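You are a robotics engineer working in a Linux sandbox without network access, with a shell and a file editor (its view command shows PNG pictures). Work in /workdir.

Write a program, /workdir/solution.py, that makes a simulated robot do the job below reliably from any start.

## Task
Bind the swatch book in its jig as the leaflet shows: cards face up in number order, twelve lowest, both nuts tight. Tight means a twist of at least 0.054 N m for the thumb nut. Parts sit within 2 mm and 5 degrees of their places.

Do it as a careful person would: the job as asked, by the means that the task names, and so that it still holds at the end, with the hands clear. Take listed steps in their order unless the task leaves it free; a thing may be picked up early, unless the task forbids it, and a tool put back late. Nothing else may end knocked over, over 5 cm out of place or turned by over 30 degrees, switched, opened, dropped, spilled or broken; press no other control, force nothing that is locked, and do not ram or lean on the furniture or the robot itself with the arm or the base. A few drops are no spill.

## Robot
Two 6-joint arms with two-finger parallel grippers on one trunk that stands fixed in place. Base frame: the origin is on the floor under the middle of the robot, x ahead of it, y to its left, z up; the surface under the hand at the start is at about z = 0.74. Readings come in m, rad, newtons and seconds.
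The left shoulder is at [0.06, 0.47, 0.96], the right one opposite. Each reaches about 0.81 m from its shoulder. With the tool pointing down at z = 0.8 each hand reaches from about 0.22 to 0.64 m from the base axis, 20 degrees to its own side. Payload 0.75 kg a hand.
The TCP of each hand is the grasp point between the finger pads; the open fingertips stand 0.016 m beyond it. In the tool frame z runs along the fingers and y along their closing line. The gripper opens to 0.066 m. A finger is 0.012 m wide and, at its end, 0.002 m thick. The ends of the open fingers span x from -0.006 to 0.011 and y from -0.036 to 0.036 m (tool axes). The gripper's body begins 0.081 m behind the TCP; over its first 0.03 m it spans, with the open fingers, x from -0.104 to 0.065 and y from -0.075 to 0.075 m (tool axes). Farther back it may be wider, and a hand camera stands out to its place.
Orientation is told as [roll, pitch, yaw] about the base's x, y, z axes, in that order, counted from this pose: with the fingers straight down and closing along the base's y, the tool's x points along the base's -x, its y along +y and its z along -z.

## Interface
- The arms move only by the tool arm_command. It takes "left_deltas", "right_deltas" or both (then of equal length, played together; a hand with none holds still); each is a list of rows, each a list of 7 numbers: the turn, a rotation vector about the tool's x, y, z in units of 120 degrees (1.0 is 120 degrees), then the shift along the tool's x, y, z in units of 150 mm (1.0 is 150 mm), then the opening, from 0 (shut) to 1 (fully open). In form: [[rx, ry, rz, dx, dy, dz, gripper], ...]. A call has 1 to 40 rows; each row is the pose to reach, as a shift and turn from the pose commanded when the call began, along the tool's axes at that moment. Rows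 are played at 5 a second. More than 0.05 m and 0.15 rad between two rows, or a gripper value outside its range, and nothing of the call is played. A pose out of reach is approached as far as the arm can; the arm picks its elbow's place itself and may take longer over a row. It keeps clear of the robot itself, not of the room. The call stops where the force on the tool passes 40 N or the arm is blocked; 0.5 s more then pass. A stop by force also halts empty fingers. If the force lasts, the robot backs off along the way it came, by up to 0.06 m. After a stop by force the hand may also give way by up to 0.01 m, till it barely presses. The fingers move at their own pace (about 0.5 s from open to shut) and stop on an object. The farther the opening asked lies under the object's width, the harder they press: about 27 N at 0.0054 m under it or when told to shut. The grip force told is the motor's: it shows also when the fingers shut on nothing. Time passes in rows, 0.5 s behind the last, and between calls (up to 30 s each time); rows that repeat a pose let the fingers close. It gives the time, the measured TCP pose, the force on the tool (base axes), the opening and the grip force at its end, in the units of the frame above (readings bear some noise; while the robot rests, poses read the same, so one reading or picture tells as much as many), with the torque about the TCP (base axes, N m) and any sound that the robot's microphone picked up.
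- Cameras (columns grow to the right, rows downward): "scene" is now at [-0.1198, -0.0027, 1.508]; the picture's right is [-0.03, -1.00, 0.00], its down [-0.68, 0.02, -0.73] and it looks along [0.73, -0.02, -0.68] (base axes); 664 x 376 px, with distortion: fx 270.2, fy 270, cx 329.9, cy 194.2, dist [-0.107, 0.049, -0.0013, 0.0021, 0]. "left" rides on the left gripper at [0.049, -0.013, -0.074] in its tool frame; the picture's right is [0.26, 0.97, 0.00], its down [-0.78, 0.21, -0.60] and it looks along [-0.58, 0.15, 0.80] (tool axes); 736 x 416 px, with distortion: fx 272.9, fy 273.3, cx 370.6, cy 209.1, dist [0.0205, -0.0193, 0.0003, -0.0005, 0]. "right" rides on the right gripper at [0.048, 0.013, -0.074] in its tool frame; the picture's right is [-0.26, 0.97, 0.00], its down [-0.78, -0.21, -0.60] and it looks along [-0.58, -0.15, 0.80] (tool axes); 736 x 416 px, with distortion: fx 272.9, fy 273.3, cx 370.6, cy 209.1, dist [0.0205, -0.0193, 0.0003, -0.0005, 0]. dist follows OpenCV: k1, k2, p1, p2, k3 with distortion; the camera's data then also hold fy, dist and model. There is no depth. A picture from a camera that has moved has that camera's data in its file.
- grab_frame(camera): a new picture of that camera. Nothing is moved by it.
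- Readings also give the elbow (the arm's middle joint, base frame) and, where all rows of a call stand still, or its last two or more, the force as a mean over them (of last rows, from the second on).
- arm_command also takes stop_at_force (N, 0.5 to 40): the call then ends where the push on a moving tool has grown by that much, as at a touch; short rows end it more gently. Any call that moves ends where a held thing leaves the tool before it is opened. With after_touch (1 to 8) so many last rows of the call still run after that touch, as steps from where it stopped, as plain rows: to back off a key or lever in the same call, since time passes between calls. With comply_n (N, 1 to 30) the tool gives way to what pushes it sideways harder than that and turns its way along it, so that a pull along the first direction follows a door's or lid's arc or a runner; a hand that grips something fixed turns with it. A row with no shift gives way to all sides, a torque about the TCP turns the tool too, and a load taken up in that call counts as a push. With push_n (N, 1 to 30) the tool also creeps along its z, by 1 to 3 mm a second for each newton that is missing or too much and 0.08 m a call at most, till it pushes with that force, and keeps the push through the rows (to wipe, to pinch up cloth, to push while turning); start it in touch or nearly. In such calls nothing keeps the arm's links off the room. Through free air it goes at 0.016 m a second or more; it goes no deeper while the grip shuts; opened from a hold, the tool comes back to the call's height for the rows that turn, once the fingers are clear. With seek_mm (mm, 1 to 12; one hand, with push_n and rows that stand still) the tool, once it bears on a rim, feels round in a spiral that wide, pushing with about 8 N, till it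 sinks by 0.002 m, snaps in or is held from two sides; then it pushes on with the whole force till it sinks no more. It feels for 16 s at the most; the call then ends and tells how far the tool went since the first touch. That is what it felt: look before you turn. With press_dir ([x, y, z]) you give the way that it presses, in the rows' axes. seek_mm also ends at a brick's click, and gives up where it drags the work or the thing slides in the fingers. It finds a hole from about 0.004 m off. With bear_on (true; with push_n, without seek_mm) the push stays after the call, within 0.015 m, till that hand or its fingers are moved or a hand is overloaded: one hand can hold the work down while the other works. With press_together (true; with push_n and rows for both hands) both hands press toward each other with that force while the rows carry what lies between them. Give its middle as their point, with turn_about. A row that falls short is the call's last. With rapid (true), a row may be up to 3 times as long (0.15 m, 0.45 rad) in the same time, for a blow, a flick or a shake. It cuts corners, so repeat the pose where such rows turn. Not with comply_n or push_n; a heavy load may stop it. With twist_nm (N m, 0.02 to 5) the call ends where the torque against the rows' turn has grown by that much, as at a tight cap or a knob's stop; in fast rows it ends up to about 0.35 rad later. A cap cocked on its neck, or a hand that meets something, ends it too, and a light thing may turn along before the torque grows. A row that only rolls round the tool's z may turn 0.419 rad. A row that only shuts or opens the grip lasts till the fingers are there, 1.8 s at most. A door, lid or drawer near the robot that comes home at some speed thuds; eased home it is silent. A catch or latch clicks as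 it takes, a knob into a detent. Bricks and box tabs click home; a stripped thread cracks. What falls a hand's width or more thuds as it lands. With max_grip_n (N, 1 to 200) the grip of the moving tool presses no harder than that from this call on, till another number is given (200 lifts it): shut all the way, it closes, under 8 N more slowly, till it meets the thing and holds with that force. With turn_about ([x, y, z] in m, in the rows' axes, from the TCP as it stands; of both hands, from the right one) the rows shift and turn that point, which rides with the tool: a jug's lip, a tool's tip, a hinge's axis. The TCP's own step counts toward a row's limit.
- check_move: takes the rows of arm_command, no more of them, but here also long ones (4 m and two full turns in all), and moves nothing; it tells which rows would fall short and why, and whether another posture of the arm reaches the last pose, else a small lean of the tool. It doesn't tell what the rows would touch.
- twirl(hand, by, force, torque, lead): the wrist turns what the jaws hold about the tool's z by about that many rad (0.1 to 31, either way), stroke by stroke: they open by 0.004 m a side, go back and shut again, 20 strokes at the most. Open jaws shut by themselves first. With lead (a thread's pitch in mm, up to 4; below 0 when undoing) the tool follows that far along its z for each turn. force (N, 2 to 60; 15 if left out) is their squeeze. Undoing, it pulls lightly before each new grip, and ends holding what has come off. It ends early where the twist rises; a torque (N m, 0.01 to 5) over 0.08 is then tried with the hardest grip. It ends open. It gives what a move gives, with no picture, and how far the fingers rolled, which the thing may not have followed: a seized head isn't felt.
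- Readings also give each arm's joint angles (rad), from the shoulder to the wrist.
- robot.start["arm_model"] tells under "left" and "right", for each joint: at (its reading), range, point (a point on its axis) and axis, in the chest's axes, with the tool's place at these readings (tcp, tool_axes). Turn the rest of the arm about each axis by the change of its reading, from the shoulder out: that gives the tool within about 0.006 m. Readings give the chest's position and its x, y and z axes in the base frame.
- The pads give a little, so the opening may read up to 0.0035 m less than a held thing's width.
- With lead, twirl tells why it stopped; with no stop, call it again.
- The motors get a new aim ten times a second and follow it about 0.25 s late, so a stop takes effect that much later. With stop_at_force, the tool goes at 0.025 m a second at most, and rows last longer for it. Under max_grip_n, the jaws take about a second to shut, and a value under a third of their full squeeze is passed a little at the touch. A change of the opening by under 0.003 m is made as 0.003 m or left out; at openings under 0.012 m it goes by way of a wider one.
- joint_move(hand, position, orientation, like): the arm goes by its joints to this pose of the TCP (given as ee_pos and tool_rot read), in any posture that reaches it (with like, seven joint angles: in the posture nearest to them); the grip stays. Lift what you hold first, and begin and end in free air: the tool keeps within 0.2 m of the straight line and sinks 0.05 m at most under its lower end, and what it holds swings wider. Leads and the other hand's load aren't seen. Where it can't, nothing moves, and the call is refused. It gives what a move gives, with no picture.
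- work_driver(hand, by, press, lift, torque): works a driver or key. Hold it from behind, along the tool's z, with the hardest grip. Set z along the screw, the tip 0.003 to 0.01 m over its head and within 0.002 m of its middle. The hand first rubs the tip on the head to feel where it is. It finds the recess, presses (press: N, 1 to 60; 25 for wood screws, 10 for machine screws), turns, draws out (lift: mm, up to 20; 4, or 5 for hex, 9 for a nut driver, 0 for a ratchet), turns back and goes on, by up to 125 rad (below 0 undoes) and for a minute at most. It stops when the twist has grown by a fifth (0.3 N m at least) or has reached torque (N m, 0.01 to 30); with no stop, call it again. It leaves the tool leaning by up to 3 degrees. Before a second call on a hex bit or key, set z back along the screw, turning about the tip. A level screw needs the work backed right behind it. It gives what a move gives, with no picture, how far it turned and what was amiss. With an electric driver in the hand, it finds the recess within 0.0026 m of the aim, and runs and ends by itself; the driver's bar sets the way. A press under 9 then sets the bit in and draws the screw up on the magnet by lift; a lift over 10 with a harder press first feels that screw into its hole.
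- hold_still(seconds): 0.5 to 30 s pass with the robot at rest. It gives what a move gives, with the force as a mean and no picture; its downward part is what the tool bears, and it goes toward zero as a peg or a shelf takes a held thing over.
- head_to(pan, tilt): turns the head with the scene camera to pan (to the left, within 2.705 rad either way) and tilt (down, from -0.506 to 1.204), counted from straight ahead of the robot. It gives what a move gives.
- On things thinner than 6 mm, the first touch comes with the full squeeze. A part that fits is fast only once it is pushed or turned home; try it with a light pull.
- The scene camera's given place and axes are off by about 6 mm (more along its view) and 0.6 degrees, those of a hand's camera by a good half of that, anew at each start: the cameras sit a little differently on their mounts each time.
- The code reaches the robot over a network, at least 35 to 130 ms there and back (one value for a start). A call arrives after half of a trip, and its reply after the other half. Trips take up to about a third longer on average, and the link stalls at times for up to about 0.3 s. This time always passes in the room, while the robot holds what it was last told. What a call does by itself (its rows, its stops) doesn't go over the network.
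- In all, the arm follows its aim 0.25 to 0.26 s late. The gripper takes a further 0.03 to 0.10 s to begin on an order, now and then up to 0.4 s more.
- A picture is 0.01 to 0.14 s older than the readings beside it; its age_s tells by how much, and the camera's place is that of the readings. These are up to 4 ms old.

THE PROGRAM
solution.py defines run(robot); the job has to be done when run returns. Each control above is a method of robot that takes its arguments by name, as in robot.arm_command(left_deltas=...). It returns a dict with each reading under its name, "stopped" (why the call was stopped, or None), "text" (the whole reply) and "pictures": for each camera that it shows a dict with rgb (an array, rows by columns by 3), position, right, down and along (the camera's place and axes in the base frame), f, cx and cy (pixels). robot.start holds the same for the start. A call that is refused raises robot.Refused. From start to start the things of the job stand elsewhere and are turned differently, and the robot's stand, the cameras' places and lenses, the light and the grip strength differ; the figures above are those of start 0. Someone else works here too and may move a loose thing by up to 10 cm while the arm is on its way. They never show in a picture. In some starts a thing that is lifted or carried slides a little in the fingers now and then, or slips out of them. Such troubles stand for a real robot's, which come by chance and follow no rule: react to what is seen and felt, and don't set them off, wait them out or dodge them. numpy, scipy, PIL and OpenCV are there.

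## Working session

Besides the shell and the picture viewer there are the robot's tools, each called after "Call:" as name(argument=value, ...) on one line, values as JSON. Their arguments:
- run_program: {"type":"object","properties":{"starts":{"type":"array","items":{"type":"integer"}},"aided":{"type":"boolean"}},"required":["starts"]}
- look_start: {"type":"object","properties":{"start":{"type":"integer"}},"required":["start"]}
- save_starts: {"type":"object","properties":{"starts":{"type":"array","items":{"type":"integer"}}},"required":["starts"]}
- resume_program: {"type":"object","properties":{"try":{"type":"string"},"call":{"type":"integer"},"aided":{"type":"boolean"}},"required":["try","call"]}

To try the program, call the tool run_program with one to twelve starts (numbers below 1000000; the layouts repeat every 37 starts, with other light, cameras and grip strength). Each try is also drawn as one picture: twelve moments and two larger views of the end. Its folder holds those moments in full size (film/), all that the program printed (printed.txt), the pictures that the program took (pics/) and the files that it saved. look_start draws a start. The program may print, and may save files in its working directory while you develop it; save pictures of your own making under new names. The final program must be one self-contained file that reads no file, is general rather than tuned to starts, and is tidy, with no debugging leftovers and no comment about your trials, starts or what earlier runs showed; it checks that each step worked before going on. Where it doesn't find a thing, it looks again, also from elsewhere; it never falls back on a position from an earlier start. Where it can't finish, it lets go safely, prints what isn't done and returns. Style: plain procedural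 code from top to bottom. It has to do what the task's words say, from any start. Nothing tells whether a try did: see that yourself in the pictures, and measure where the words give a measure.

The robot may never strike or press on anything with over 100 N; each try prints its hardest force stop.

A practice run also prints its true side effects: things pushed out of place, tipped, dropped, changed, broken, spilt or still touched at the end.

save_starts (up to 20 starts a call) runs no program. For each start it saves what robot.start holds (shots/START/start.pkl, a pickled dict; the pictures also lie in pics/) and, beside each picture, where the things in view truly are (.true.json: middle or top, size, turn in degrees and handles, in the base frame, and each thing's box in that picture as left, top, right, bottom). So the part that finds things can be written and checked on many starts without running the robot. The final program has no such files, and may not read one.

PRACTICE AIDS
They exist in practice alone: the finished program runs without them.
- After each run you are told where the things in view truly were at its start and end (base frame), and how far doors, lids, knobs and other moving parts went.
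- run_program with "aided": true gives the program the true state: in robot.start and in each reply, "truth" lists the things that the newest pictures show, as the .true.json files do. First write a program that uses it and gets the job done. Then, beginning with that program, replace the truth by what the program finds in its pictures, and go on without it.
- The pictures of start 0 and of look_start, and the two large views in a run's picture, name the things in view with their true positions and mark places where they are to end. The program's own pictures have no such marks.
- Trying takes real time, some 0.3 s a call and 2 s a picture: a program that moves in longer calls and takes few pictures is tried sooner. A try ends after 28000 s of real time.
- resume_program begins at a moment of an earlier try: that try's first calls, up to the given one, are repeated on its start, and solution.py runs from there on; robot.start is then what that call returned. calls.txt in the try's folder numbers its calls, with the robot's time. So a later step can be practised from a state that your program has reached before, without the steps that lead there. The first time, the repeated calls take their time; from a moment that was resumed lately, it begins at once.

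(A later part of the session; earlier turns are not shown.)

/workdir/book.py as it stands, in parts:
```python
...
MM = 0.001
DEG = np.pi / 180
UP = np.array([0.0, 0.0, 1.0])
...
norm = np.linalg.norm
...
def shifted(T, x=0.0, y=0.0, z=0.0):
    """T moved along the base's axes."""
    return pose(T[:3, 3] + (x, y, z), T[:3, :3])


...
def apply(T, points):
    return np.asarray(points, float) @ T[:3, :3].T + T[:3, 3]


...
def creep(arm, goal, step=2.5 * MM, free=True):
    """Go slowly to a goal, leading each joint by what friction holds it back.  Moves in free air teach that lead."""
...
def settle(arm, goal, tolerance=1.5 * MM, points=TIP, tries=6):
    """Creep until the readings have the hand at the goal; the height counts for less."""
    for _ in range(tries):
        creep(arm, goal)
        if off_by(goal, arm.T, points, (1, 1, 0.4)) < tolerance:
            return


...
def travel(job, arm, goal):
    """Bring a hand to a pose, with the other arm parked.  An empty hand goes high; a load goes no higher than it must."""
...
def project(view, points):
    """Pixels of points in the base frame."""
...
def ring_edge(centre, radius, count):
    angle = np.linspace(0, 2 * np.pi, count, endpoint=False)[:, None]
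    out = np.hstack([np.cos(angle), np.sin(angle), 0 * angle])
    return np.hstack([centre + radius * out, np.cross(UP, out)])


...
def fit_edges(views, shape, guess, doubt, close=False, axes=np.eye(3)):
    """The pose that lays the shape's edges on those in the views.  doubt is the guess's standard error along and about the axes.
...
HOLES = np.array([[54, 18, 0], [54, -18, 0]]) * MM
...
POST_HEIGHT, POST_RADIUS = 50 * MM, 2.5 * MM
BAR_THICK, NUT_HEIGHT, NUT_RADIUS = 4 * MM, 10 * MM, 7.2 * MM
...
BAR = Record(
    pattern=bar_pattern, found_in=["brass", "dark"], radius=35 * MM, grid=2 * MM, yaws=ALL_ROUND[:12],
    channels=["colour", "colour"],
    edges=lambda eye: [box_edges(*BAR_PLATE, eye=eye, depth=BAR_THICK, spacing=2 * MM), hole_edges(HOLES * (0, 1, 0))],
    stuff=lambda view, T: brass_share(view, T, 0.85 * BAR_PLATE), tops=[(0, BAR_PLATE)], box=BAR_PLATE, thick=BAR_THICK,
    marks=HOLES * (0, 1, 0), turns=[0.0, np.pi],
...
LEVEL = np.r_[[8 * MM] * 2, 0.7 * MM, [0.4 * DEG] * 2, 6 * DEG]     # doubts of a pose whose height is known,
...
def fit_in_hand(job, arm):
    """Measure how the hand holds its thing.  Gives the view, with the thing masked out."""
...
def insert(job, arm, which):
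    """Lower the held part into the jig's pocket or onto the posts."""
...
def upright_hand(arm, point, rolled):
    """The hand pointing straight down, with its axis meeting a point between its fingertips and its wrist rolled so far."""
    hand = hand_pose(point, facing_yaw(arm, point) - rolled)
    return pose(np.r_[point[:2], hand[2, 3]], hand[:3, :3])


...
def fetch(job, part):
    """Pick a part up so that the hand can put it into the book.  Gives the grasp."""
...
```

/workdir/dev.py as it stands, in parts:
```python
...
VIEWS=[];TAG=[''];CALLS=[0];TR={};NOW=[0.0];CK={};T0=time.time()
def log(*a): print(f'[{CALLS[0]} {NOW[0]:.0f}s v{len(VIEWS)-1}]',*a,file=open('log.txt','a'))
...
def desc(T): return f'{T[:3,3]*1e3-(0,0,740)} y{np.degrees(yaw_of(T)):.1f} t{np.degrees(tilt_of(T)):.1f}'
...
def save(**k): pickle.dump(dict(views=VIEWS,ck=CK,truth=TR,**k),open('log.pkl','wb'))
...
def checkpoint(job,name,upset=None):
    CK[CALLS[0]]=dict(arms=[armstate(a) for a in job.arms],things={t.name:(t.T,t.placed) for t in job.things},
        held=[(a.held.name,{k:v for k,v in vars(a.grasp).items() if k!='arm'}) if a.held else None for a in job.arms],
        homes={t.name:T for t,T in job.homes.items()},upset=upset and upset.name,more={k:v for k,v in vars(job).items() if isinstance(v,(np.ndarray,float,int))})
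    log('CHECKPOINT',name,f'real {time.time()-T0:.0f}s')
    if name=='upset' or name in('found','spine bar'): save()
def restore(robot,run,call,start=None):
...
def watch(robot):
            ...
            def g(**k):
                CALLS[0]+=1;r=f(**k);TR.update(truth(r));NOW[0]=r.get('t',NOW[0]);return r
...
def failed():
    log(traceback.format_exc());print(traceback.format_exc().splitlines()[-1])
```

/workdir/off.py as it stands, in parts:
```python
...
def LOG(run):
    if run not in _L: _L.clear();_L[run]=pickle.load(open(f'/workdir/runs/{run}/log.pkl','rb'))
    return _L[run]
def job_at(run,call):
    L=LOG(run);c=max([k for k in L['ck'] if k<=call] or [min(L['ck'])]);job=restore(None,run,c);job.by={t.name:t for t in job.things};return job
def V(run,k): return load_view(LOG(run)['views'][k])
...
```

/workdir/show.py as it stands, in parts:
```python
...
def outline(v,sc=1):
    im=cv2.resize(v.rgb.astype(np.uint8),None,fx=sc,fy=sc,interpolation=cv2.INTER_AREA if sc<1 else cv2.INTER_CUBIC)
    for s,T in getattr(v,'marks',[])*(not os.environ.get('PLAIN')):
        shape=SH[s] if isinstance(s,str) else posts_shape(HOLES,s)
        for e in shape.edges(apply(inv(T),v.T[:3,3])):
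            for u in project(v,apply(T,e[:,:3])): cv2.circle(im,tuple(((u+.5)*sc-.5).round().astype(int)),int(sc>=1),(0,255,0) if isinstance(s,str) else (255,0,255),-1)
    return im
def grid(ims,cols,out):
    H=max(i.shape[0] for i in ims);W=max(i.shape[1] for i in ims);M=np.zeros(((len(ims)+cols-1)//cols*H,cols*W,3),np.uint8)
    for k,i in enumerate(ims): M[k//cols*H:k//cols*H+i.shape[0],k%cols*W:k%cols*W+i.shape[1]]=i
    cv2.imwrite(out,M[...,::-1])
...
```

```bash
cd /workdir; grep -v '^ ' runs/026_start27/log.txt | sed 's/  */ /g' | cut -c1-220 | head -90
```

```text
[743 0s v-1] TAKE first nut right cost2.5 lean20 at [ 0. 0. -5.89] w14 o28
[746 1091s v0] sight first nut True s0.86/0.86/1.00 [ 453.71 -383.05 10.85] y0.5 t1.5 d [-0.17 0.31 -0.13] 
[750 1096s v0] settle 3 calls [ 0.46 -0.43 0.74]
[751 1098s v0] lower 1 [0.14 0.18 0.42]
[754 1101s v1] inhand s0.85/0.79/0.46 d [0.28 0.01 0.32] [-0.02 0.11 0.01] open 14.2 F14.7
[756 1106s v2] inhand s0.88/0.88/0.44 d [-0.21 0. 0.29] [-0.02 0.13 0.01] open 14.2 F15.7
[760 1112s v2] lower 2 [0.31 0.86 1.09]
[763 1114s v3] sight first nut True s0.83/0.80/1.00 [423.04 61.86 77.38] y90.8 t0.0 d [ 0.31 0.22 -0.02] 
[763 1114s v3] TAKE first nut left cost0.0 lean0 at [ 2.68 2.25 -7.5 ] w14 o28
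[766 1124s v4] sight first nut True s0.85/0.82/0.92 [424.63 59.13 77.39] y90.8 t0.1 d [ 1.59 -2.73 0.01] 
[773 1133s v4] settle 6 calls [ 1.93 -1.88 0.64]
[775 1136s v4] lower 2 [0.5 0.28 0.83]
[778 1139s v5] inhand s0.87/0.87/0.31 d [-1.36 0.02 -0.46] [-0.02 0.01 -0. ] open 14.2 F14.4
[780 1146s v6] inhand s0.80/0.74/0.30 d [-0.06 0.01 -0.04] [-0.01 0.01 0. ] open 14.2 F14.9
[780 1146s v6] posts True d [-1.72 -0.83 0.17] y90.8 z29.7 0.73/1.0 0.43/1.0 0.77/1.0 0.54/1.0 0.34/1.0
[784 1152s v6] settle 1 calls [-0.34 0.16 0.77]
[786 1155s v6] lower 2 [ 1.44 -1.48 2.49]
[787 1158s v6] roll 4.9 twist 0.03 dz -3.0 nut [392.06 112.8 86.11] y-46.2 t0.5
[806 1189s v7] settle 3 calls [-0.32 -0.08 0.9 ]
[807 1190s v7] TROUBLE the fingers have missed the first nut; trying again
[807 1190s v7] CHECKPOINT upset real 1568s
[813 1206s v9] close front cover 0.99 s0.99/0.99/0.61 [410.62 55.26 67.86] y90.3 t0.7 true [410. 55. 67.] y90.0 t0
[817 1214s v11] close first nut 0.00 s0.70/0.70/0.49 [0.39 0.11 0.83] 
[821 1224s v13] close first nut 0.82 s0.82/0.82/0.91 [477.97 91.47 9.98] y-0.0 t0.0 
[821 1224s v13] TAKE first nut left cost1.3 lean0 at [ 3.5 0. -6. ] w14 o28
[823 1235s v14] sight first nut False s0.47/0.44/0.92 [477.97 91.47 9.98] y-0.0 t0.0 d [0. 0. 0.] 
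[823 1235s v14] TROUBLE the first nut is not where it was; trying again
[823 1235s v14] CHECKPOINT upset real 1606s
[829 1247s v16] close front cover 0.98 s0.98/0.98/0.63 [410.25 55.43 68.14] y90.5 t0.6 true [410. 55. 67.] y90.0 t0
[833 1256s v18] close first nut 0.00 s0.63/0.71/1.00 [0.48 0.09 0.75] 
[837 1266s v20] close first nut 0.77 s0.77/0.77/1.00 [478.06 91.5 9.88] y-0.0 t0.0 
[837 1266s v20] TAKE first nut left cost2.0 lean0 at [ 3.5 0. -4.5] w14 o28
[839 1276s v21] sight first nut False s0.56/0.53/1.00 [478.06 91.5 9.88] y-0.0 t0.0 d [0. 0. 0.] 
[839 1276s v21] TROUBLE the first nut is not where it was; trying again
[839 1276s v21] CHECKPOINT upset real 1640s
[845 1289s v23] close front cover 0.91 s0.97/0.97/0.61 [410.5 55.22 68.05] y90.7 t0.6 true [410. 55. 67.] y90.0 t0
[849 1298s v25] close first nut 0.00 s0.68/0.68/1.00 [0.48 0.09 0.75] 
[853 1307s v27] close first nut 0.79 s0.79/0.79/1.00 [478.15 91.63 9.85] y-0.2 t0.0 
[853 1307s v27] TAKE first nut left cost2.0 lean0 at [ 3.5 0. -4.5] w14 o28
[855 1317s v28] sight first nut False s0.62/0.59/1.00 [478.15 91.63 9.85] y-0.2 t0.0 d [0. 0. 0.] 
[855 1317s v28] TROUBLE the first nut is not where it was; trying again
[855 1317s v28] CHECKPOINT upset real 1674s
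[861 1330s v30] close front cover 0.99 s0.99/0.99/0.63 [410.36 55.48 67.96] y90.3 t0.7 true [410. 55. 67.] y90.0 t0
[865 1339s v32] close first nut 0.00 s0.67/0.76/1.00 [0.48 0.09 0.75] 
[869 1348s v34] close first nut 0.86 s0.86/0.86/0.56 [402.85 38.44 77.61] y-0.0 t0.0 
[869 1348s v34] TAKE first nut left cost0.0 lean0 at [-1.75 3.03 -7.5 ] w14 o28
[871 1352s v35] sight first nut False s0.45/0.57/0.93 [402.85 38.44 77.61] y-0.0 t0.0 d [0. 0. 0.] 
[871 1352s v35] TROUBLE the first nut is not where it was; trying again
[871 1352s v35] CHECKPOINT upset real 1705s
[875 1360s v37] close front cover 0.99 s0.99/0.99/0.61 [410.97 54.97 67.57] y90.3 t0.7 true [410. 55. 67.] y90.0 t0
[879 1368s v39] close first nut 0.00 s0.54/0.68/0.56 [0.4 0.04 0.82] 
[883 1378s v41] close first nut 0.91 s0.91/0.91/1.00 [477.98 91.46 9.87] y-0.3 t0.0 
[883 1378s v41] TAKE first nut left cost2.0 lean0 at [ 3.5 0. -4.5] w14 o28
[885 1388s v42] sight first nut False s0.67/0.64/1.00 [477.98 91.46 9.87] y-0.3 t0.0 d [0. 0. 0.] 
[885 1388s v42] TROUBLE the first nut is not where it was; trying again
[885 1388s v42] CHECKPOINT upset real 1736s
[891 1401s v44] close front cover 1.00 s1.00/1.00/0.63 [410.37 55.23 68.01] y90.2 t0.7 true [410. 55. 67.] y90.0 t0
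[895 1410s v46] close first nut 0.00 s0.64/0.73/1.00 [0.48 0.09 0.75] 
[899 1420s v48] close first nut 0.82 s0.82/0.82/1.00 [478.11 91.43 9.94] y-0.0 t0.0 
[899 1420s v48] TAKE first nut left cost2.0 lean0 at [ 3.5 0. -4.5] w14 o28
[901 1430s v49] sight first nut False s0.63/0.60/1.00 [478.11 91.43 9.94] y-0.0 t0.0 d [0. 0. 0.] 
[901 1430s v49] TROUBLE the first nut is not where it was; trying again
[901 1430s v49] CHECKPOINT upset real 1769s
[907 1442s v51] close front cover 0.99 s0.99/0.99/0.64 [410.55 55.15 67.84] y90.3 t0.7 true [410. 55. 67.] y90.0 t0
[911 1451s v53] close first nut 0.00 s0.64/0.73/1.00 [0.48 0.09 0.75] 
[915 1461s v55] close first nut 0.88 s0.88/0.88/1.00 [478.13 91.46 9.85] y0.5 t0.0 
[915 1461s v55] TAKE first nut left cost2.0 lean0 at [ 3.5 0. -4.5] w14 o28
[917 1471s v56] sight first nut False s0.66/0.63/1.00 [478.13 91.46 9.85] y0.5 t0.0 d [0. 0. 0.] 
[917 1471s v56] TROUBLE the first nut is not where it was; trying again
[917 1471s v56] CHECKPOINT upset real 1802s
[923 1484s v58] close front cover 0.86 s0.96/0.97/0.61 [410.71 54.83 67.68] y90.8 t0.6 true [410. 55. 67.] y90.0 t0
[927 1493s v60] close first nut 0.00 s0.67/0.76/1.00 [0.48 0.09 0.75] 
[931 1502s v62] close first nut 0.82 s0.82/0.82/1.00 [477.96 91.36 9.51] y-0.0 t0.0 
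[931 1502s v62] TAKE first nut left cost2.0 lean0 at [ 3.5 0. -4.5] w14 o28
[933 1513s v63] sight first nut False s0.69/0.66/1.00 [477.96 91.36 9.51] y-0.0 t0.0 d [0. 0. 0.] 
[933 1513s v63] Traceback (most recent call last):
book.Trouble: the first nut is not where it was
```

```bash
cd /workdir; cat show.py nz.py off.py; python show.py 026_start27 3 0.6 5:14
```

```text
# show.py run cols scale idx...   (views from log.pkl, with mask outline and fits); env CROP=x0,y0,x1,y1
from dev import *
import os
def outline(v,sc=1):
    im=cv2.resize(v.rgb.astype(np.uint8),None,fx=sc,fy=sc,interpolation=cv2.INTER_AREA if sc<1 else cv2.INTER_CUBIC)
    for s,T in getattr(v,'marks',[])*(not os.environ.get('PLAIN')):
        shape=SH[s] if isinstance(s,str) else posts_shape(HOLES,s)
        for e in shape.edges(apply(inv(T),v.T[:3,3])):
            for u in project(v,apply(T,e[:,:3])): cv2.circle(im,tuple(((u+.5)*sc-.5).round().astype(int)),int(sc>=1),(0,255,0) if isinstance(s,str) else (255,0,255),-1)
    return im
def grid(ims,cols,out):
    H=max(i.shape[0] for i in ims);W=max(i.shape[1] for i in ims);M=np.zeros(((len(ims)+cols-1)//cols*H,cols*W,3),np.uint8)
    for k,i in enumerate(ims): M[k//cols*H:k//cols*H+i.shape[0],k%cols*W:k%cols*W+i.shape[1]]=i
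    cv2.imwrite(out,M[...,::-1])
if __name__=='__main__':
    L=pickle.load(open(f'runs/{sys.argv[1]}/log.pkl','rb'));cols=int(sys.argv[2]);sc=float(sys.argv[3]);ims=[]
    idx=[]
    for a in sys.argv[4:]: idx+=list(range(*map(int,a.split(':')))) if ':' in a else [int(a)]
    for k in idx:
        v=load_view(L['views'][k]);im=outline(v,sc)
        if os.environ.get('CROP'): a,b,c,d=(int(int(x)*sc) for x in os.environ['CROP'].split(','));im=im[b:d,a:c].copy()
        cv2.putText(im,f'{k} {v.side} {v.tag}',(4,im.shape[0]-6),0,.5,(255,0,255),1);ims.append(im)
    grid(ims,cols,'pics/m.png')
# nz.py run r scale idx... : zoom on the last mark of each view (top row plain, below with marks)
from show import *
L=pickle.load(open(f'runs/{sys.argv[1]}/log.pkl','rb'));r=int(sys.argv[2]);sc=float(sys.argv[3]);A=[];B=[]
for k in map(int,sys.argv[4:]):
    v=load_view(L['views'][k]);T=v.marks[-1][1] if v.marks else L['views'][k+1]['marks'][-1][1]
    if v.marks and not isinstance(v.marks[-1][0],str): T=T@pose((.054,0,.047))
    u=project(v,T[:3,3]).round().astype(int);u=np.clip(u,r,(736-r,416-r));a,b=((u-r)*sc).astype(int);n=int(2*r*sc)
    A.append(cv2.resize(v.rgb.astype(np.uint8),None,fx=sc,fy=sc,interpolation=cv2.INTER_CUBIC)[b:b+n,a:a+n].copy());B.append(outline(v,sc)[b:b+n,a:a+n].copy());cv2.putText(A[-1],str(k),(2,14),0,.5,(255,0,255),1)
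grid(A+B*(not os.environ.get('PLAIN')),int(os.environ.get('COLS',len(A))),'pics/m.png')
# offline replay helpers
from show import *
import dev
dev.log=lambda *a:None
_L={}
def LOG(run):
    if run not in _L: _L.clear();_L[run]=pickle.load(open(f'/workdir/runs/{run}/log.pkl','rb'))
    return _L[run]
def job_at(run,call):
    L=LOG(run);c=max([k for k in L['ck'] if k<=call] or [min(L['ck'])]);job=restore(None,run,c);job.by={t.name:t for t in job.things};return job
def V(run,k): return load_view(LOG(run)['views'][k])
def replay(job,run,ks,f,*a):
    vs=[V(run,k) for k in ks];it=iter(vs);VIEWS.append(dict(marks=[]))
    book.travel=lambda *a:None;book.hand_view=lambda arm:next(it)
    return f(job,*a),vs
```

View /workdir/pics/m.png

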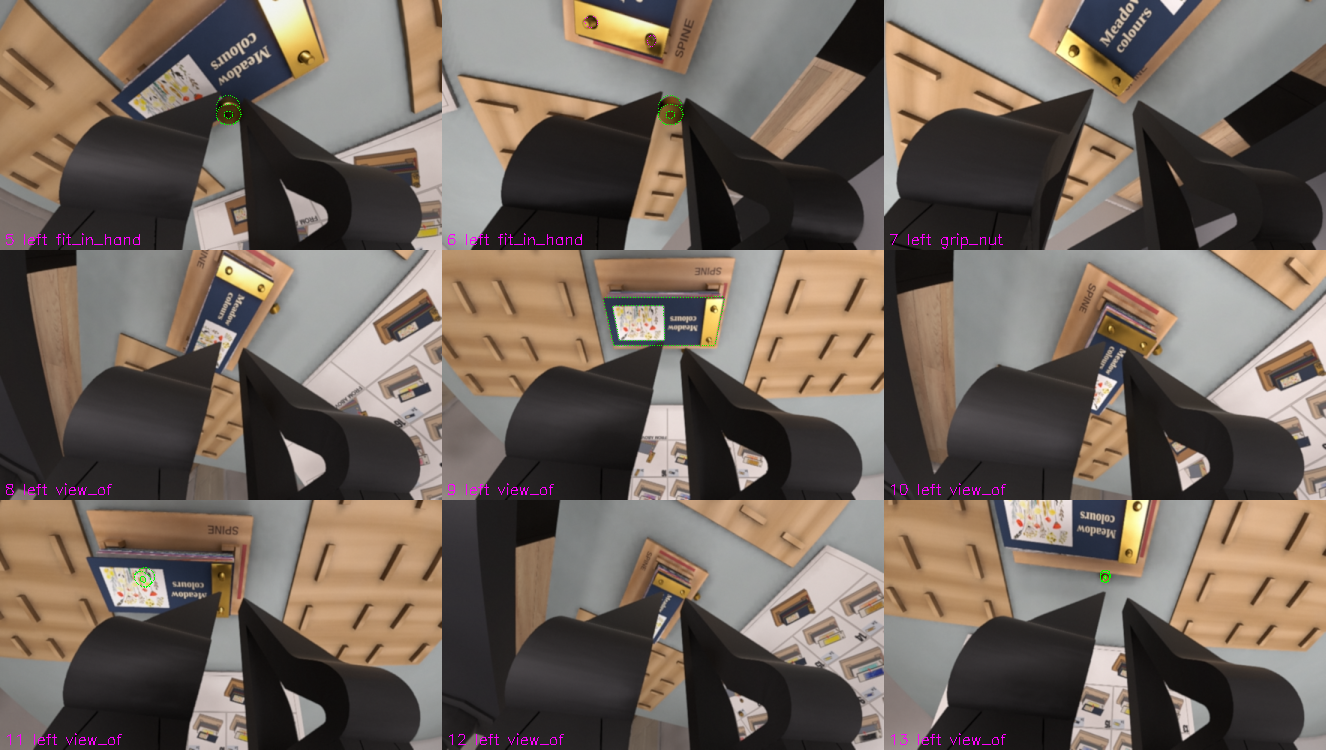

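```bash
cd /workdir; cat > t15.py <<'E'
from off import *
L=LOG('026_start27')
ims=[]
for k,(a,b) in ((6,(190,10)),(7,(260,30))):
    v=V('026_start27',k)
    for plain in (1,0):
        os.environ['PLAIN']='1' if plain else ''
        im=outline(v,4)[b*4:(b+130)*4,a*4:(a+190)*4]
        ims.append(im)
grid(ims,2,'pics/m.png')
for k in (5,6,7):
    v=V('026_start27',k);print(k,desc(v.tool),[(m[0],desc(m[1])) for m in v.marks])
v=V('026_start27',6);print(apply(v.marks[-1][1],HOLES)*1e3)
print(L['truth']['back'],L['truth']['spine'])
E
python t15.py; sed -n 780,790p runs/026_start27/calls.txt | cut -c1-300; sed -n 38,46p runs/026_start27/calls.txt | cut -c1-200
```

```text
5 [424.58  59.2  100.71] y130.9 t0.2 [('NUT', '[424.89  58.88  91.85] y90.9 t0.2')]
6 [369.52 135.98 118.55] y-88.2 t0.2 [('NUT', '[369.45 136.52 109.74] y-128.2 t0.2'), (0.043000000000000003, '[408.26  54.66  29.65] y90.8 t0.0')]
7 [391.99 113.41 121.44] y-67.5 t0.2 []
[[389.52 108.41 769.65]
 [425.52 108.9  769.65]]
{'name': 'back cover', 'centre': [0.41, 0.055, 0.795], 'size': [0.13, 0.056, 0.053], 'yaw': -90.0, 'tilt': 0, 'foot_top_z': [0.768, 0.821]} {'name': 'spine bar', 'centre': [0.41, 0.109, 0.811], 'size': [0.018, 0.056, 0.004], 'yaw': -89.0, 'tilt': 0, 'foot_top_z': [0.809, 0.813]}
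780 1145.9 s grab_frame
781 1147.3 s arm_command
782 1149.2 s arm_command
783 1150.6 s arm_command
784 1151.7 s arm_command
785 1153.5 s arm_command
786 1154.8 s arm_command
787 1157.9 s arm_command
788 1158.7 s arm_command
789 1160.5 s arm_command
790 1169.2 s arm_command
38 64.9 s arm_command
39 65.1 s grab_frame
40 68.5 s arm_command
41 68.6 s grab_frame
42 72.0 s arm_command
43 72.1 s grab_frame
44 75.1 s arm_command
45 75.2 s grab_frame
46 81.6 s arm_command
```

View /workdir/pics/m.png

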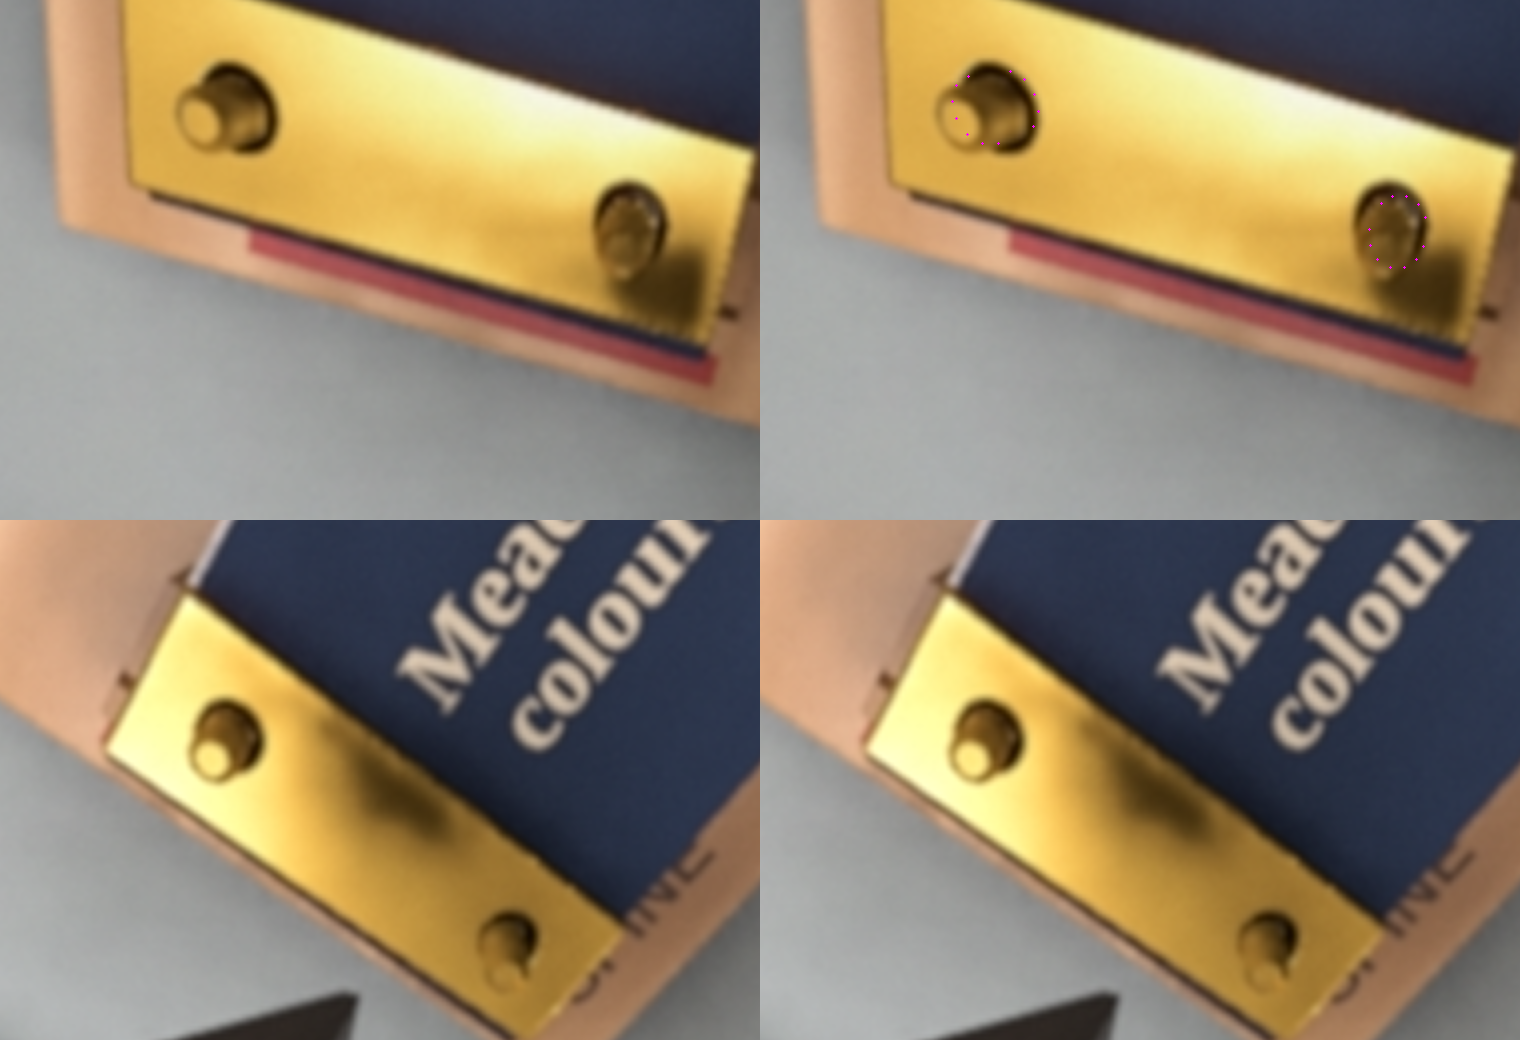

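```bash
cd /workdir; cat > t15.py <<'E'
from off import *
job=job_at('025_start27',743)
print('back',desc(job.back.T),apply(job.back.T,HOLES)*1e3,'\nbar',desc(job.bar.T),'\nfront',desc(job.front.T))
ims=[]
for k in (6,7,5,9):
    v=V('026_start27',k)
    f=fit_edges([v],BAR,job.bar.T,NEAR,True);g=fit_edges([v],FRONT,job.front.T,NEAR,True)
    print(k,'bar',desc(f.T),f'{f.support:.2f} {f.seen:.2f}',apply(f.T,BAR.marks)[:,:2].ravel()*1e3,'front',desc(g.T),f'{g.support:.2f}',apply(g.T,HOLES)[:,:2].ravel()*1e3)
    for h in BAR.marks:
        c=apply(f.T,h);u=project(v,c+UP*.003).round().astype(int);r=22;sc=8
        if not(r<=u[0]<736-r and r<=u[1]<416-r): ims.append(np.zeros((2*r*sc,2*r*sc,3),np.uint8));continue
        im=cv2.resize(v.rgb.astype(np.uint8)[u[1]-r:u[1]+r,u[0]-r:u[0]+r],None,fx=sc,fy=sc,interpolation=cv2.INTER_CUBIC)
        for z,rad,col in((0,3.25,(0,255,0)),(0,2.5,(255,0,255)),(4.5,2.5,(0,255,255)),(7,1.65,(0,0,255))):
            for p in project(v,ring_edge(c+UP*z*MM,rad*MM,24)[:,:3]): cv2.circle(im,tuple(((p-u+r+.5)*sc-.5).round().astype(int)),1,col,-1)
        ims.append(im)
grid(ims,4,'pics/m.png')
E
python t15.py
```

```text
back [410.02  55.49  29.48] y90.8 t0.0 [[391.24 109.23 769.48]
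 [427.24 109.75 769.48]] 
bar [408.44 110.05  71.87] y91.3 t0.0 
front [409.38  53.74  67.46] y89.6 t0.5
6 bar [408.4  109.88  71.23] y91.7 t0.4 0.71 0.99 [390.41 109.36 426.4  110.41] front [409.55  55.76  67.59] y91.7 t0.0 0.67 [389.95 109.19 425.94 110.27]
7 bar [408.83 109.78  71.71] y91.1 t0.9 0.85 1.00 [390.84 109.42 426.83 110.14] front [409.03  54.69  67.44] y89.8 t0.5 0.61 [391.19 108.75 427.19 108.64]
5 bar [409.81 110.02  71.92] y91.5 t0.8 0.83 0.63 [391.81 109.55 427.8  110.49] front [409.5   54.73  67.26] y90.6 t0.3 0.77 [390.95 108.54 426.94 108.91]
9 bar [411.32 110.41  71.78] y91.0 t1.3 0.87 1.00 [393.33 110.07 429.31 110.74] front [411.24  55.18  66.52] y90.1 t1.3 0.84 [393.14 109.14 429.13 109.21]
```

View /workdir/pics/m.png

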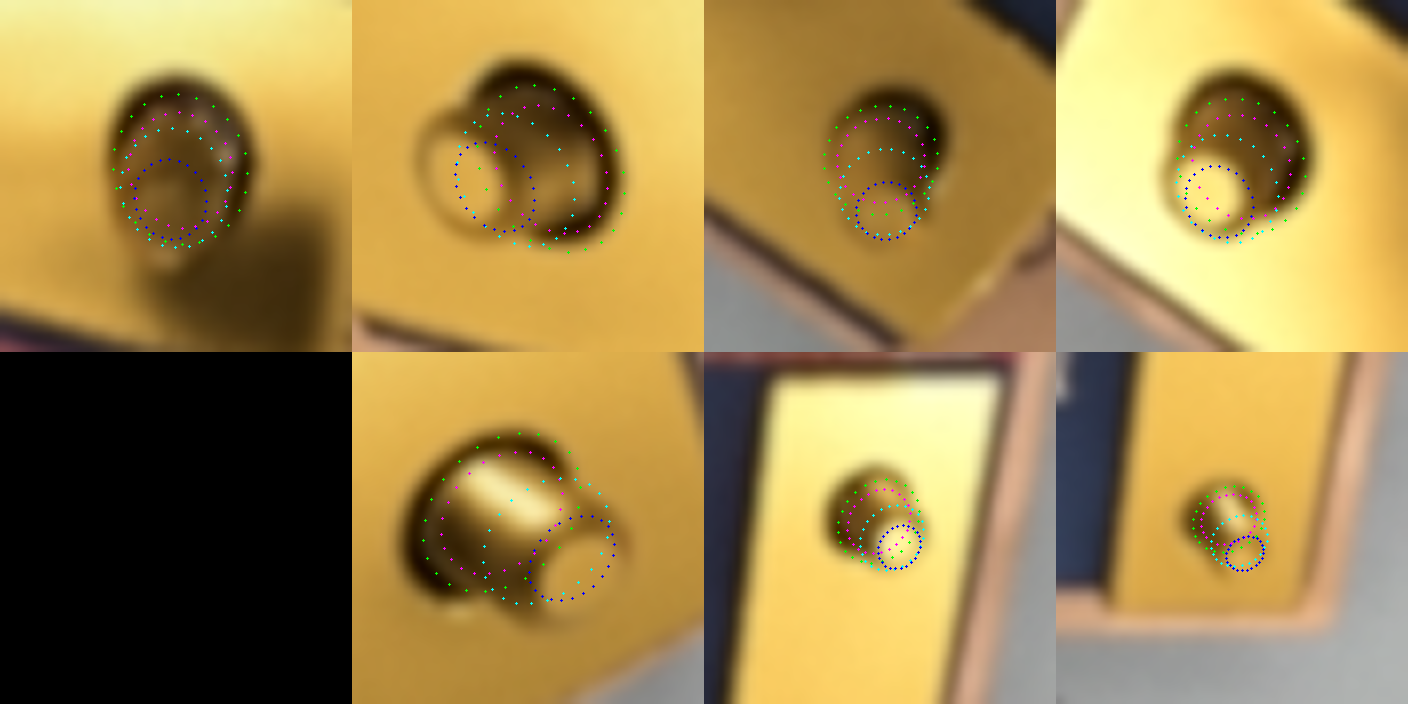

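```bash
cd /workdir
cat > solution.py <<'E'
import sys,os
sys.path.insert(0,'/workdir')
from dev import *
def run(robot):
    watch(robot);job=restore(robot,'025_start27',743);nut=job.nuts[0]
    try:
        try: fetch(job,nut)
        except Moved: pass
        arm=fetch(job,nut).arm;checkpoint(job,'held')
        def on_tip(post):
            middle=post+UP*NUT_HEIGHT/2
            hand,held=upright_hand(arm,middle,-140*DEG),apply(arm.in_hand,-UP*NUT_HEIGHT/2)
            return shifted(hand,*middle-apply(hand,held)),held
        post=apply(job.back.T,HOLES[0]+UP*POST_HEIGHT)
        hand,held=on_tip(post)
        travel(job,arm,shifted(hand,z=.022));v=fit_in_hand(job,arm)
        f=fit_edges([v],BAR,job.bar.T,LEVEL,True);log('bar',desc(f.T),f.support,apply(f.T,BAR.marks)*1e3);VIEWS[-1]['marks'].append(('BAR',f.T))
        post=np.r_[min(apply(f.T,BAR.marks),key=lambda p:norm(p-post))[:2],f.T[2,3]+.008]
        hand,held=on_tip(post)
        creep(arm,shifted(hand,z=.015));fit_in_hand(job,arm);creep(arm,shifted(hand,z=.009));fit_in_hand(job,arm)
        for dx,dy in((0,0),(1.2,0),(-1.2,0),(0,1.2),(0,-1.2),(2.2,0),(-2.2,0),(0,2.2),(0,-2.2)):
            h=shifted(hand,dx*MM,dy*MM)
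            creep(arm,shifted(h,z=8*MM));settle(arm,shifted(h,z=2.5*MM),.5*MM,held,6)
            o=[(apply(arm.T,held)-apply(hand,held))*1e3]
            for z in(-1.5,-3.5,-5):
                creep(arm,shifted(h,z=z*MM),1.2*MM,free=False);o.append((apply(arm.T,held)-apply(hand,held))*1e3)
            log('HOP',dx,dy,*o,arm.reply[arm.side+'_force']);fit_in_hand(job,arm)
    except Exception: failed()
    finally: save()
E
```

```text
(no output)
```

Call:
resume_program(try="025_start27", call=743, aided=true)

```text
start 27: the program ran to its end; ended at 1178 s after 72 calls; force stops 0; side effects: swatch nut0 is still touched; picture: runs/027_start27/film.png
truly, at the start (base frame, m): binding jig middle [0.435, 0.06, 0.757], turned -90.0 degrees; back cover middle [0.56, -0.378, 0.77], turned 173.0 degrees; lemon yellow swatch card middle [0.474, 0.285, 0.755], turned -87.0 degrees; ochre swatch card middle [0.395, -0.127, 0.755], turned -92.0 degrees; orange swatch card middle [0.302, 0.426, 0.755], turned -87.0 degrees; scarlet swatch card middle [0.556, 0.29, 0.755], turned -87.0 degrees; rose swatch card middle [0.47, -0.28, 0.755], turned -92.0 degrees; violet swatch card middle [0.384, 0.43, 0.755], turned -87.0 degrees; ultramarine swatch card middle [0.388, -0.276, 0.755], turned -92.0 degrees; turquoise swatch card middle [0.466, 0.435, 0.755], turned -87.0 degrees; sap green swatch card middle [0.311, 0.276, 0.755], turned -87.0 degrees; burnt sienna swatch card middle [0.477, -0.13, 0.755], turned -92.0 degrees; slate grey swatch card middle [0.548, 0.439, 0.755], turned -87.0 degrees; lamp black swatch card middle [0.393, 0.28, 0.755], turned -87.0 degrees; front cover middle [0.559, -0.134, 0.755], turned -92.0 degrees; spine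 bar middle [0.281, 0.1, 0.742], turned -161.0 degrees
truly, at the end (base frame, m): binding jig middle [0.409, 0.057, 0.757], turned -89.0 degrees; back cover middle [0.409, 0.058, 0.797], turned -89.0 degrees; lemon yellow swatch card middle [0.41, 0.057, 0.807], turned -89.0 degrees; ochre swatch card middle [0.41, 0.057, 0.804], turned -89.0 degrees; scarlet swatch card middle [0.412, 0.058, 0.798], turned -87.0 degrees; rose swatch card middle [0.408, 0.058, 0.796], turned -89.0 degrees; violet swatch card middle [0.408, 0.058, 0.793], turned -89.0 degrees; ultramarine swatch card middle [0.408, 0.058, 0.79], turned -90.0 degrees; turquoise swatch card middle [0.408, 0.058, 0.787], turned -90.0 degrees; sap green swatch card middle [0.408, 0.058, 0.784], turned -90.0 degrees; burnt sienna swatch card middle [0.408, 0.059, 0.781], turned -89.0 degrees; slate grey swatch card middle [0.409, 0.059, 0.778], turned -89.0 degrees; front cover middle [0.408, 0.057, 0.81], turned -89.0 degrees; spine bar middle [0.408, 0.111, 0.816], turned -88.0 degrees; thumb nut middle [0.39, 0.11, 0.829], turned -137.0 degrees; thumb nut middle [0.281, -0.151, 0.751], turned -96.0 degrees
book.Trouble: the hand does not show the first nut as it should
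```

```bash
cd /workdir; grep -v '^ ' runs/027_start27/log.txt | sed 's/  */ /g' | cut -c1-220 | tail -36
```

```text
[743 0s v-1] TAKE first nut right cost2.5 lean20 at [ 0. 0. -5.89] w14 o28
[746 1091s v0] sight first nut True s0.87/0.84/1.00 [ 453.66 -382.83 10.91] y0.5 t1.5 d [-0.22 0.53 -0.06] 
[753 1099s v0] settle 6 calls [0.4 0.14 0.48]
[755 1102s v0] lower 2 [ 1.07 0.53 -0.36]
[758 1105s v1] inhand s0.79/0.73/0.43 d [-0.12 0.02 0.39] [-0.02 0.12 0.01] open 14.2 F13.8
[760 1110s v2] inhand s0.87/0.87/0.43 d [-0.25 -0. 0.26] [-0.03 0.15 0.01] open 14.2 F13.8
[765 1116s v2] lower 2 [-0.1 0.03 1. ]
[768 1119s v3] sight first nut True s0.86/0.83/1.00 [422.8 60.8 77.34] y90.8 t0.0 d [ 0.47 -0.04 -0.06] 
[768 1119s v3] TAKE first nut left cost0.0 lean0 at [ 2.68 2.25 -7.5 ] w14 o28
[771 1128s v4] sight first nut True s0.84/0.84/1.00 [423.99 58.37 77.31] y90.8 t0.0 d [ 1.19 -2.43 -0.04] 
[774 1132s v4] settle 2 calls [ 0.49 -0.57 0.69]
[776 1135s v4] lower 2 [-0.24 -0.26 0.67]
[779 1138s v5] inhand s0.86/0.86/0.29 d [-0.71 0.01 -0.29] [-0.01 -0. 0. ] open 14.2 F14.5
[779 1138s v5] CHECKPOINT held real 156s
[781 1145s v6] inhand s0.86/0.80/0.29 d [ 0.31 0.02 -0.23] [-0.03 -0. 0. ] open 14.2 F14.7
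[781 1145s v6] bar [408.61 109.7 71.74] y89.4 t0.0 0.725 [[390.61 109.89 811.75]
[783 1146s v7] inhand s0.78/0.72/0.29 d [ 0.02 0. -0.1 ] [-0.01 -0.05 0. ] open 14.2 F14.3
[785 1147s v8] inhand s0.79/0.73/0.30 d [ 0.1 0.01 -0.13] [-0. -0.01 0. ] open 14.2 F14.1
[792 1154s v8] settle 6 calls [-0.11 0.48 -0.35]
[795 1158s v8] HOP 0 0 [-0.11 0.48 2.15] [ 0.29 0.49 -1.53] [ 0.29 0.49 -1.53] [ 0.41 0.25 -1.94] [-1.2, 0.9, 9.3]
[796 1158s v9] inhand s0.84/0.84/0.29 d [ 0.05 0.02 -0.52] [ 0.03 -0.06 0. ] open 14.0 F14.5
[800 1163s v9] settle 3 calls [-0.33 0.02 0.35]
[803 1166s v9] HOP 1.2 0 [0.87 0.02 2.85] [ 0.41 0.91 -1.75] [ 0.41 0.91 -1.85] [ 0.53 0.67 -2.06] [-0.4, 1.3, 8.5]
[804 1166s v10] inhand s0.90/0.90/0.29 d [-0.16 0.01 -0.2 ] [0.02 0.01 0. ] open 14.0 F14.1
[811 1174s v10] settle 6 calls [ 0.82 0.23 -0.26]
[814 1178s v10] HOP -1.2 0 [-0.38 0.23 2.24] [-0.28 -1.38 -0.29] [-0.38 -1.35 -0.48] [-0.14 -2.14 -1.89] [-1.8, 0.4, 8.2]
[815 1178s v11] inhand s0.48/0.71/0.17 d [0. 0. 0.] [0. 0. 0.] open 13.9 F13.2
[815 1178s v11] Traceback (most recent call last):
book.Trouble: the hand does not show the first nut as it should
```

```bash
cd /workdir; PLAIN=1 CROP=250,20,500,230 python show.py 027_start27 3 2 6:12
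```

```text
(no output)
```

View /workdir/pics/m.png

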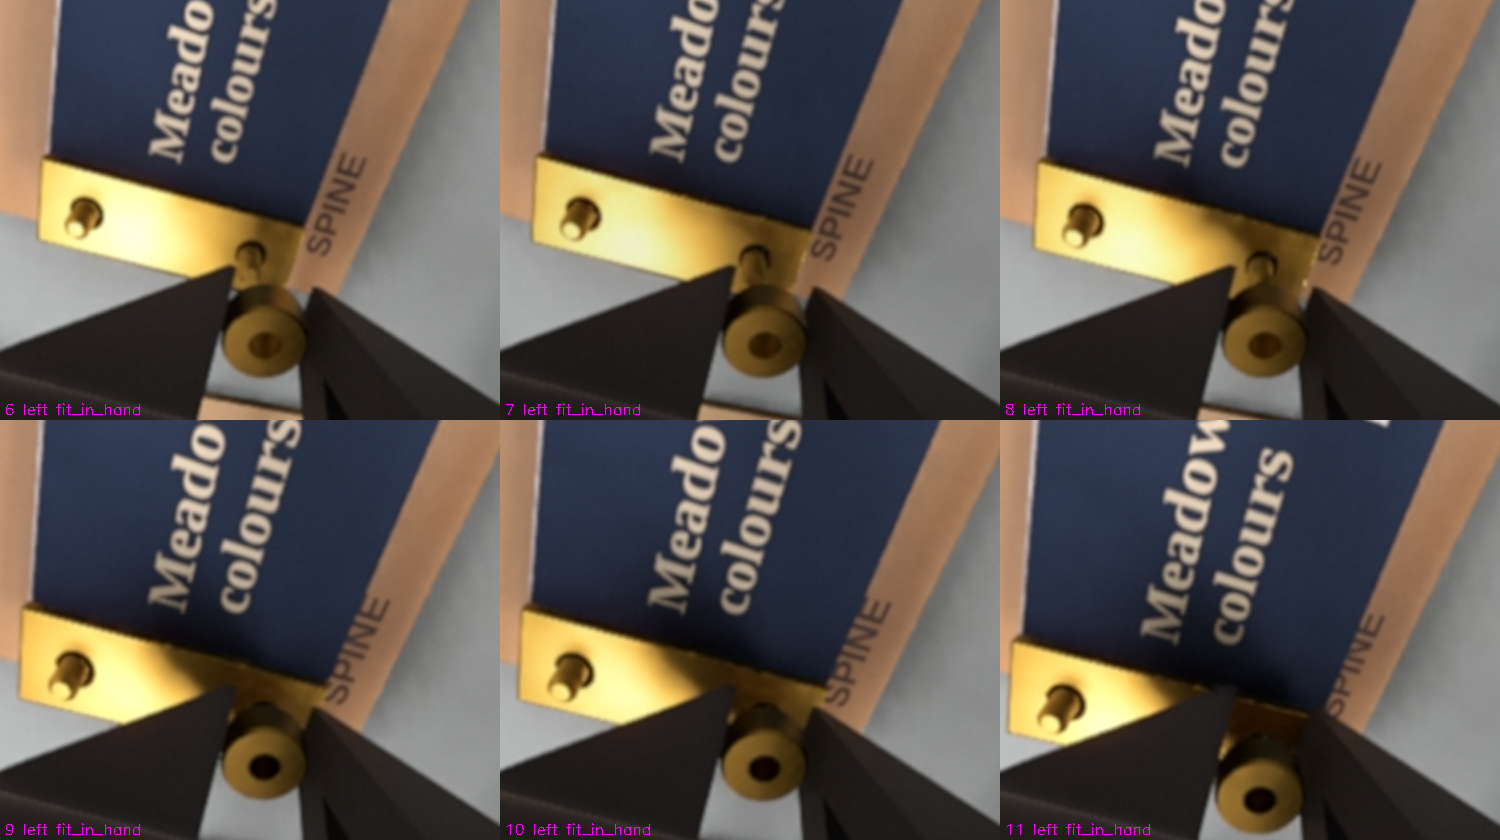

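```bash
cd /workdir; python nz.py 026_start27 32 3.5 13 14 21 34 35 42 63
```

```text
(no output)
```

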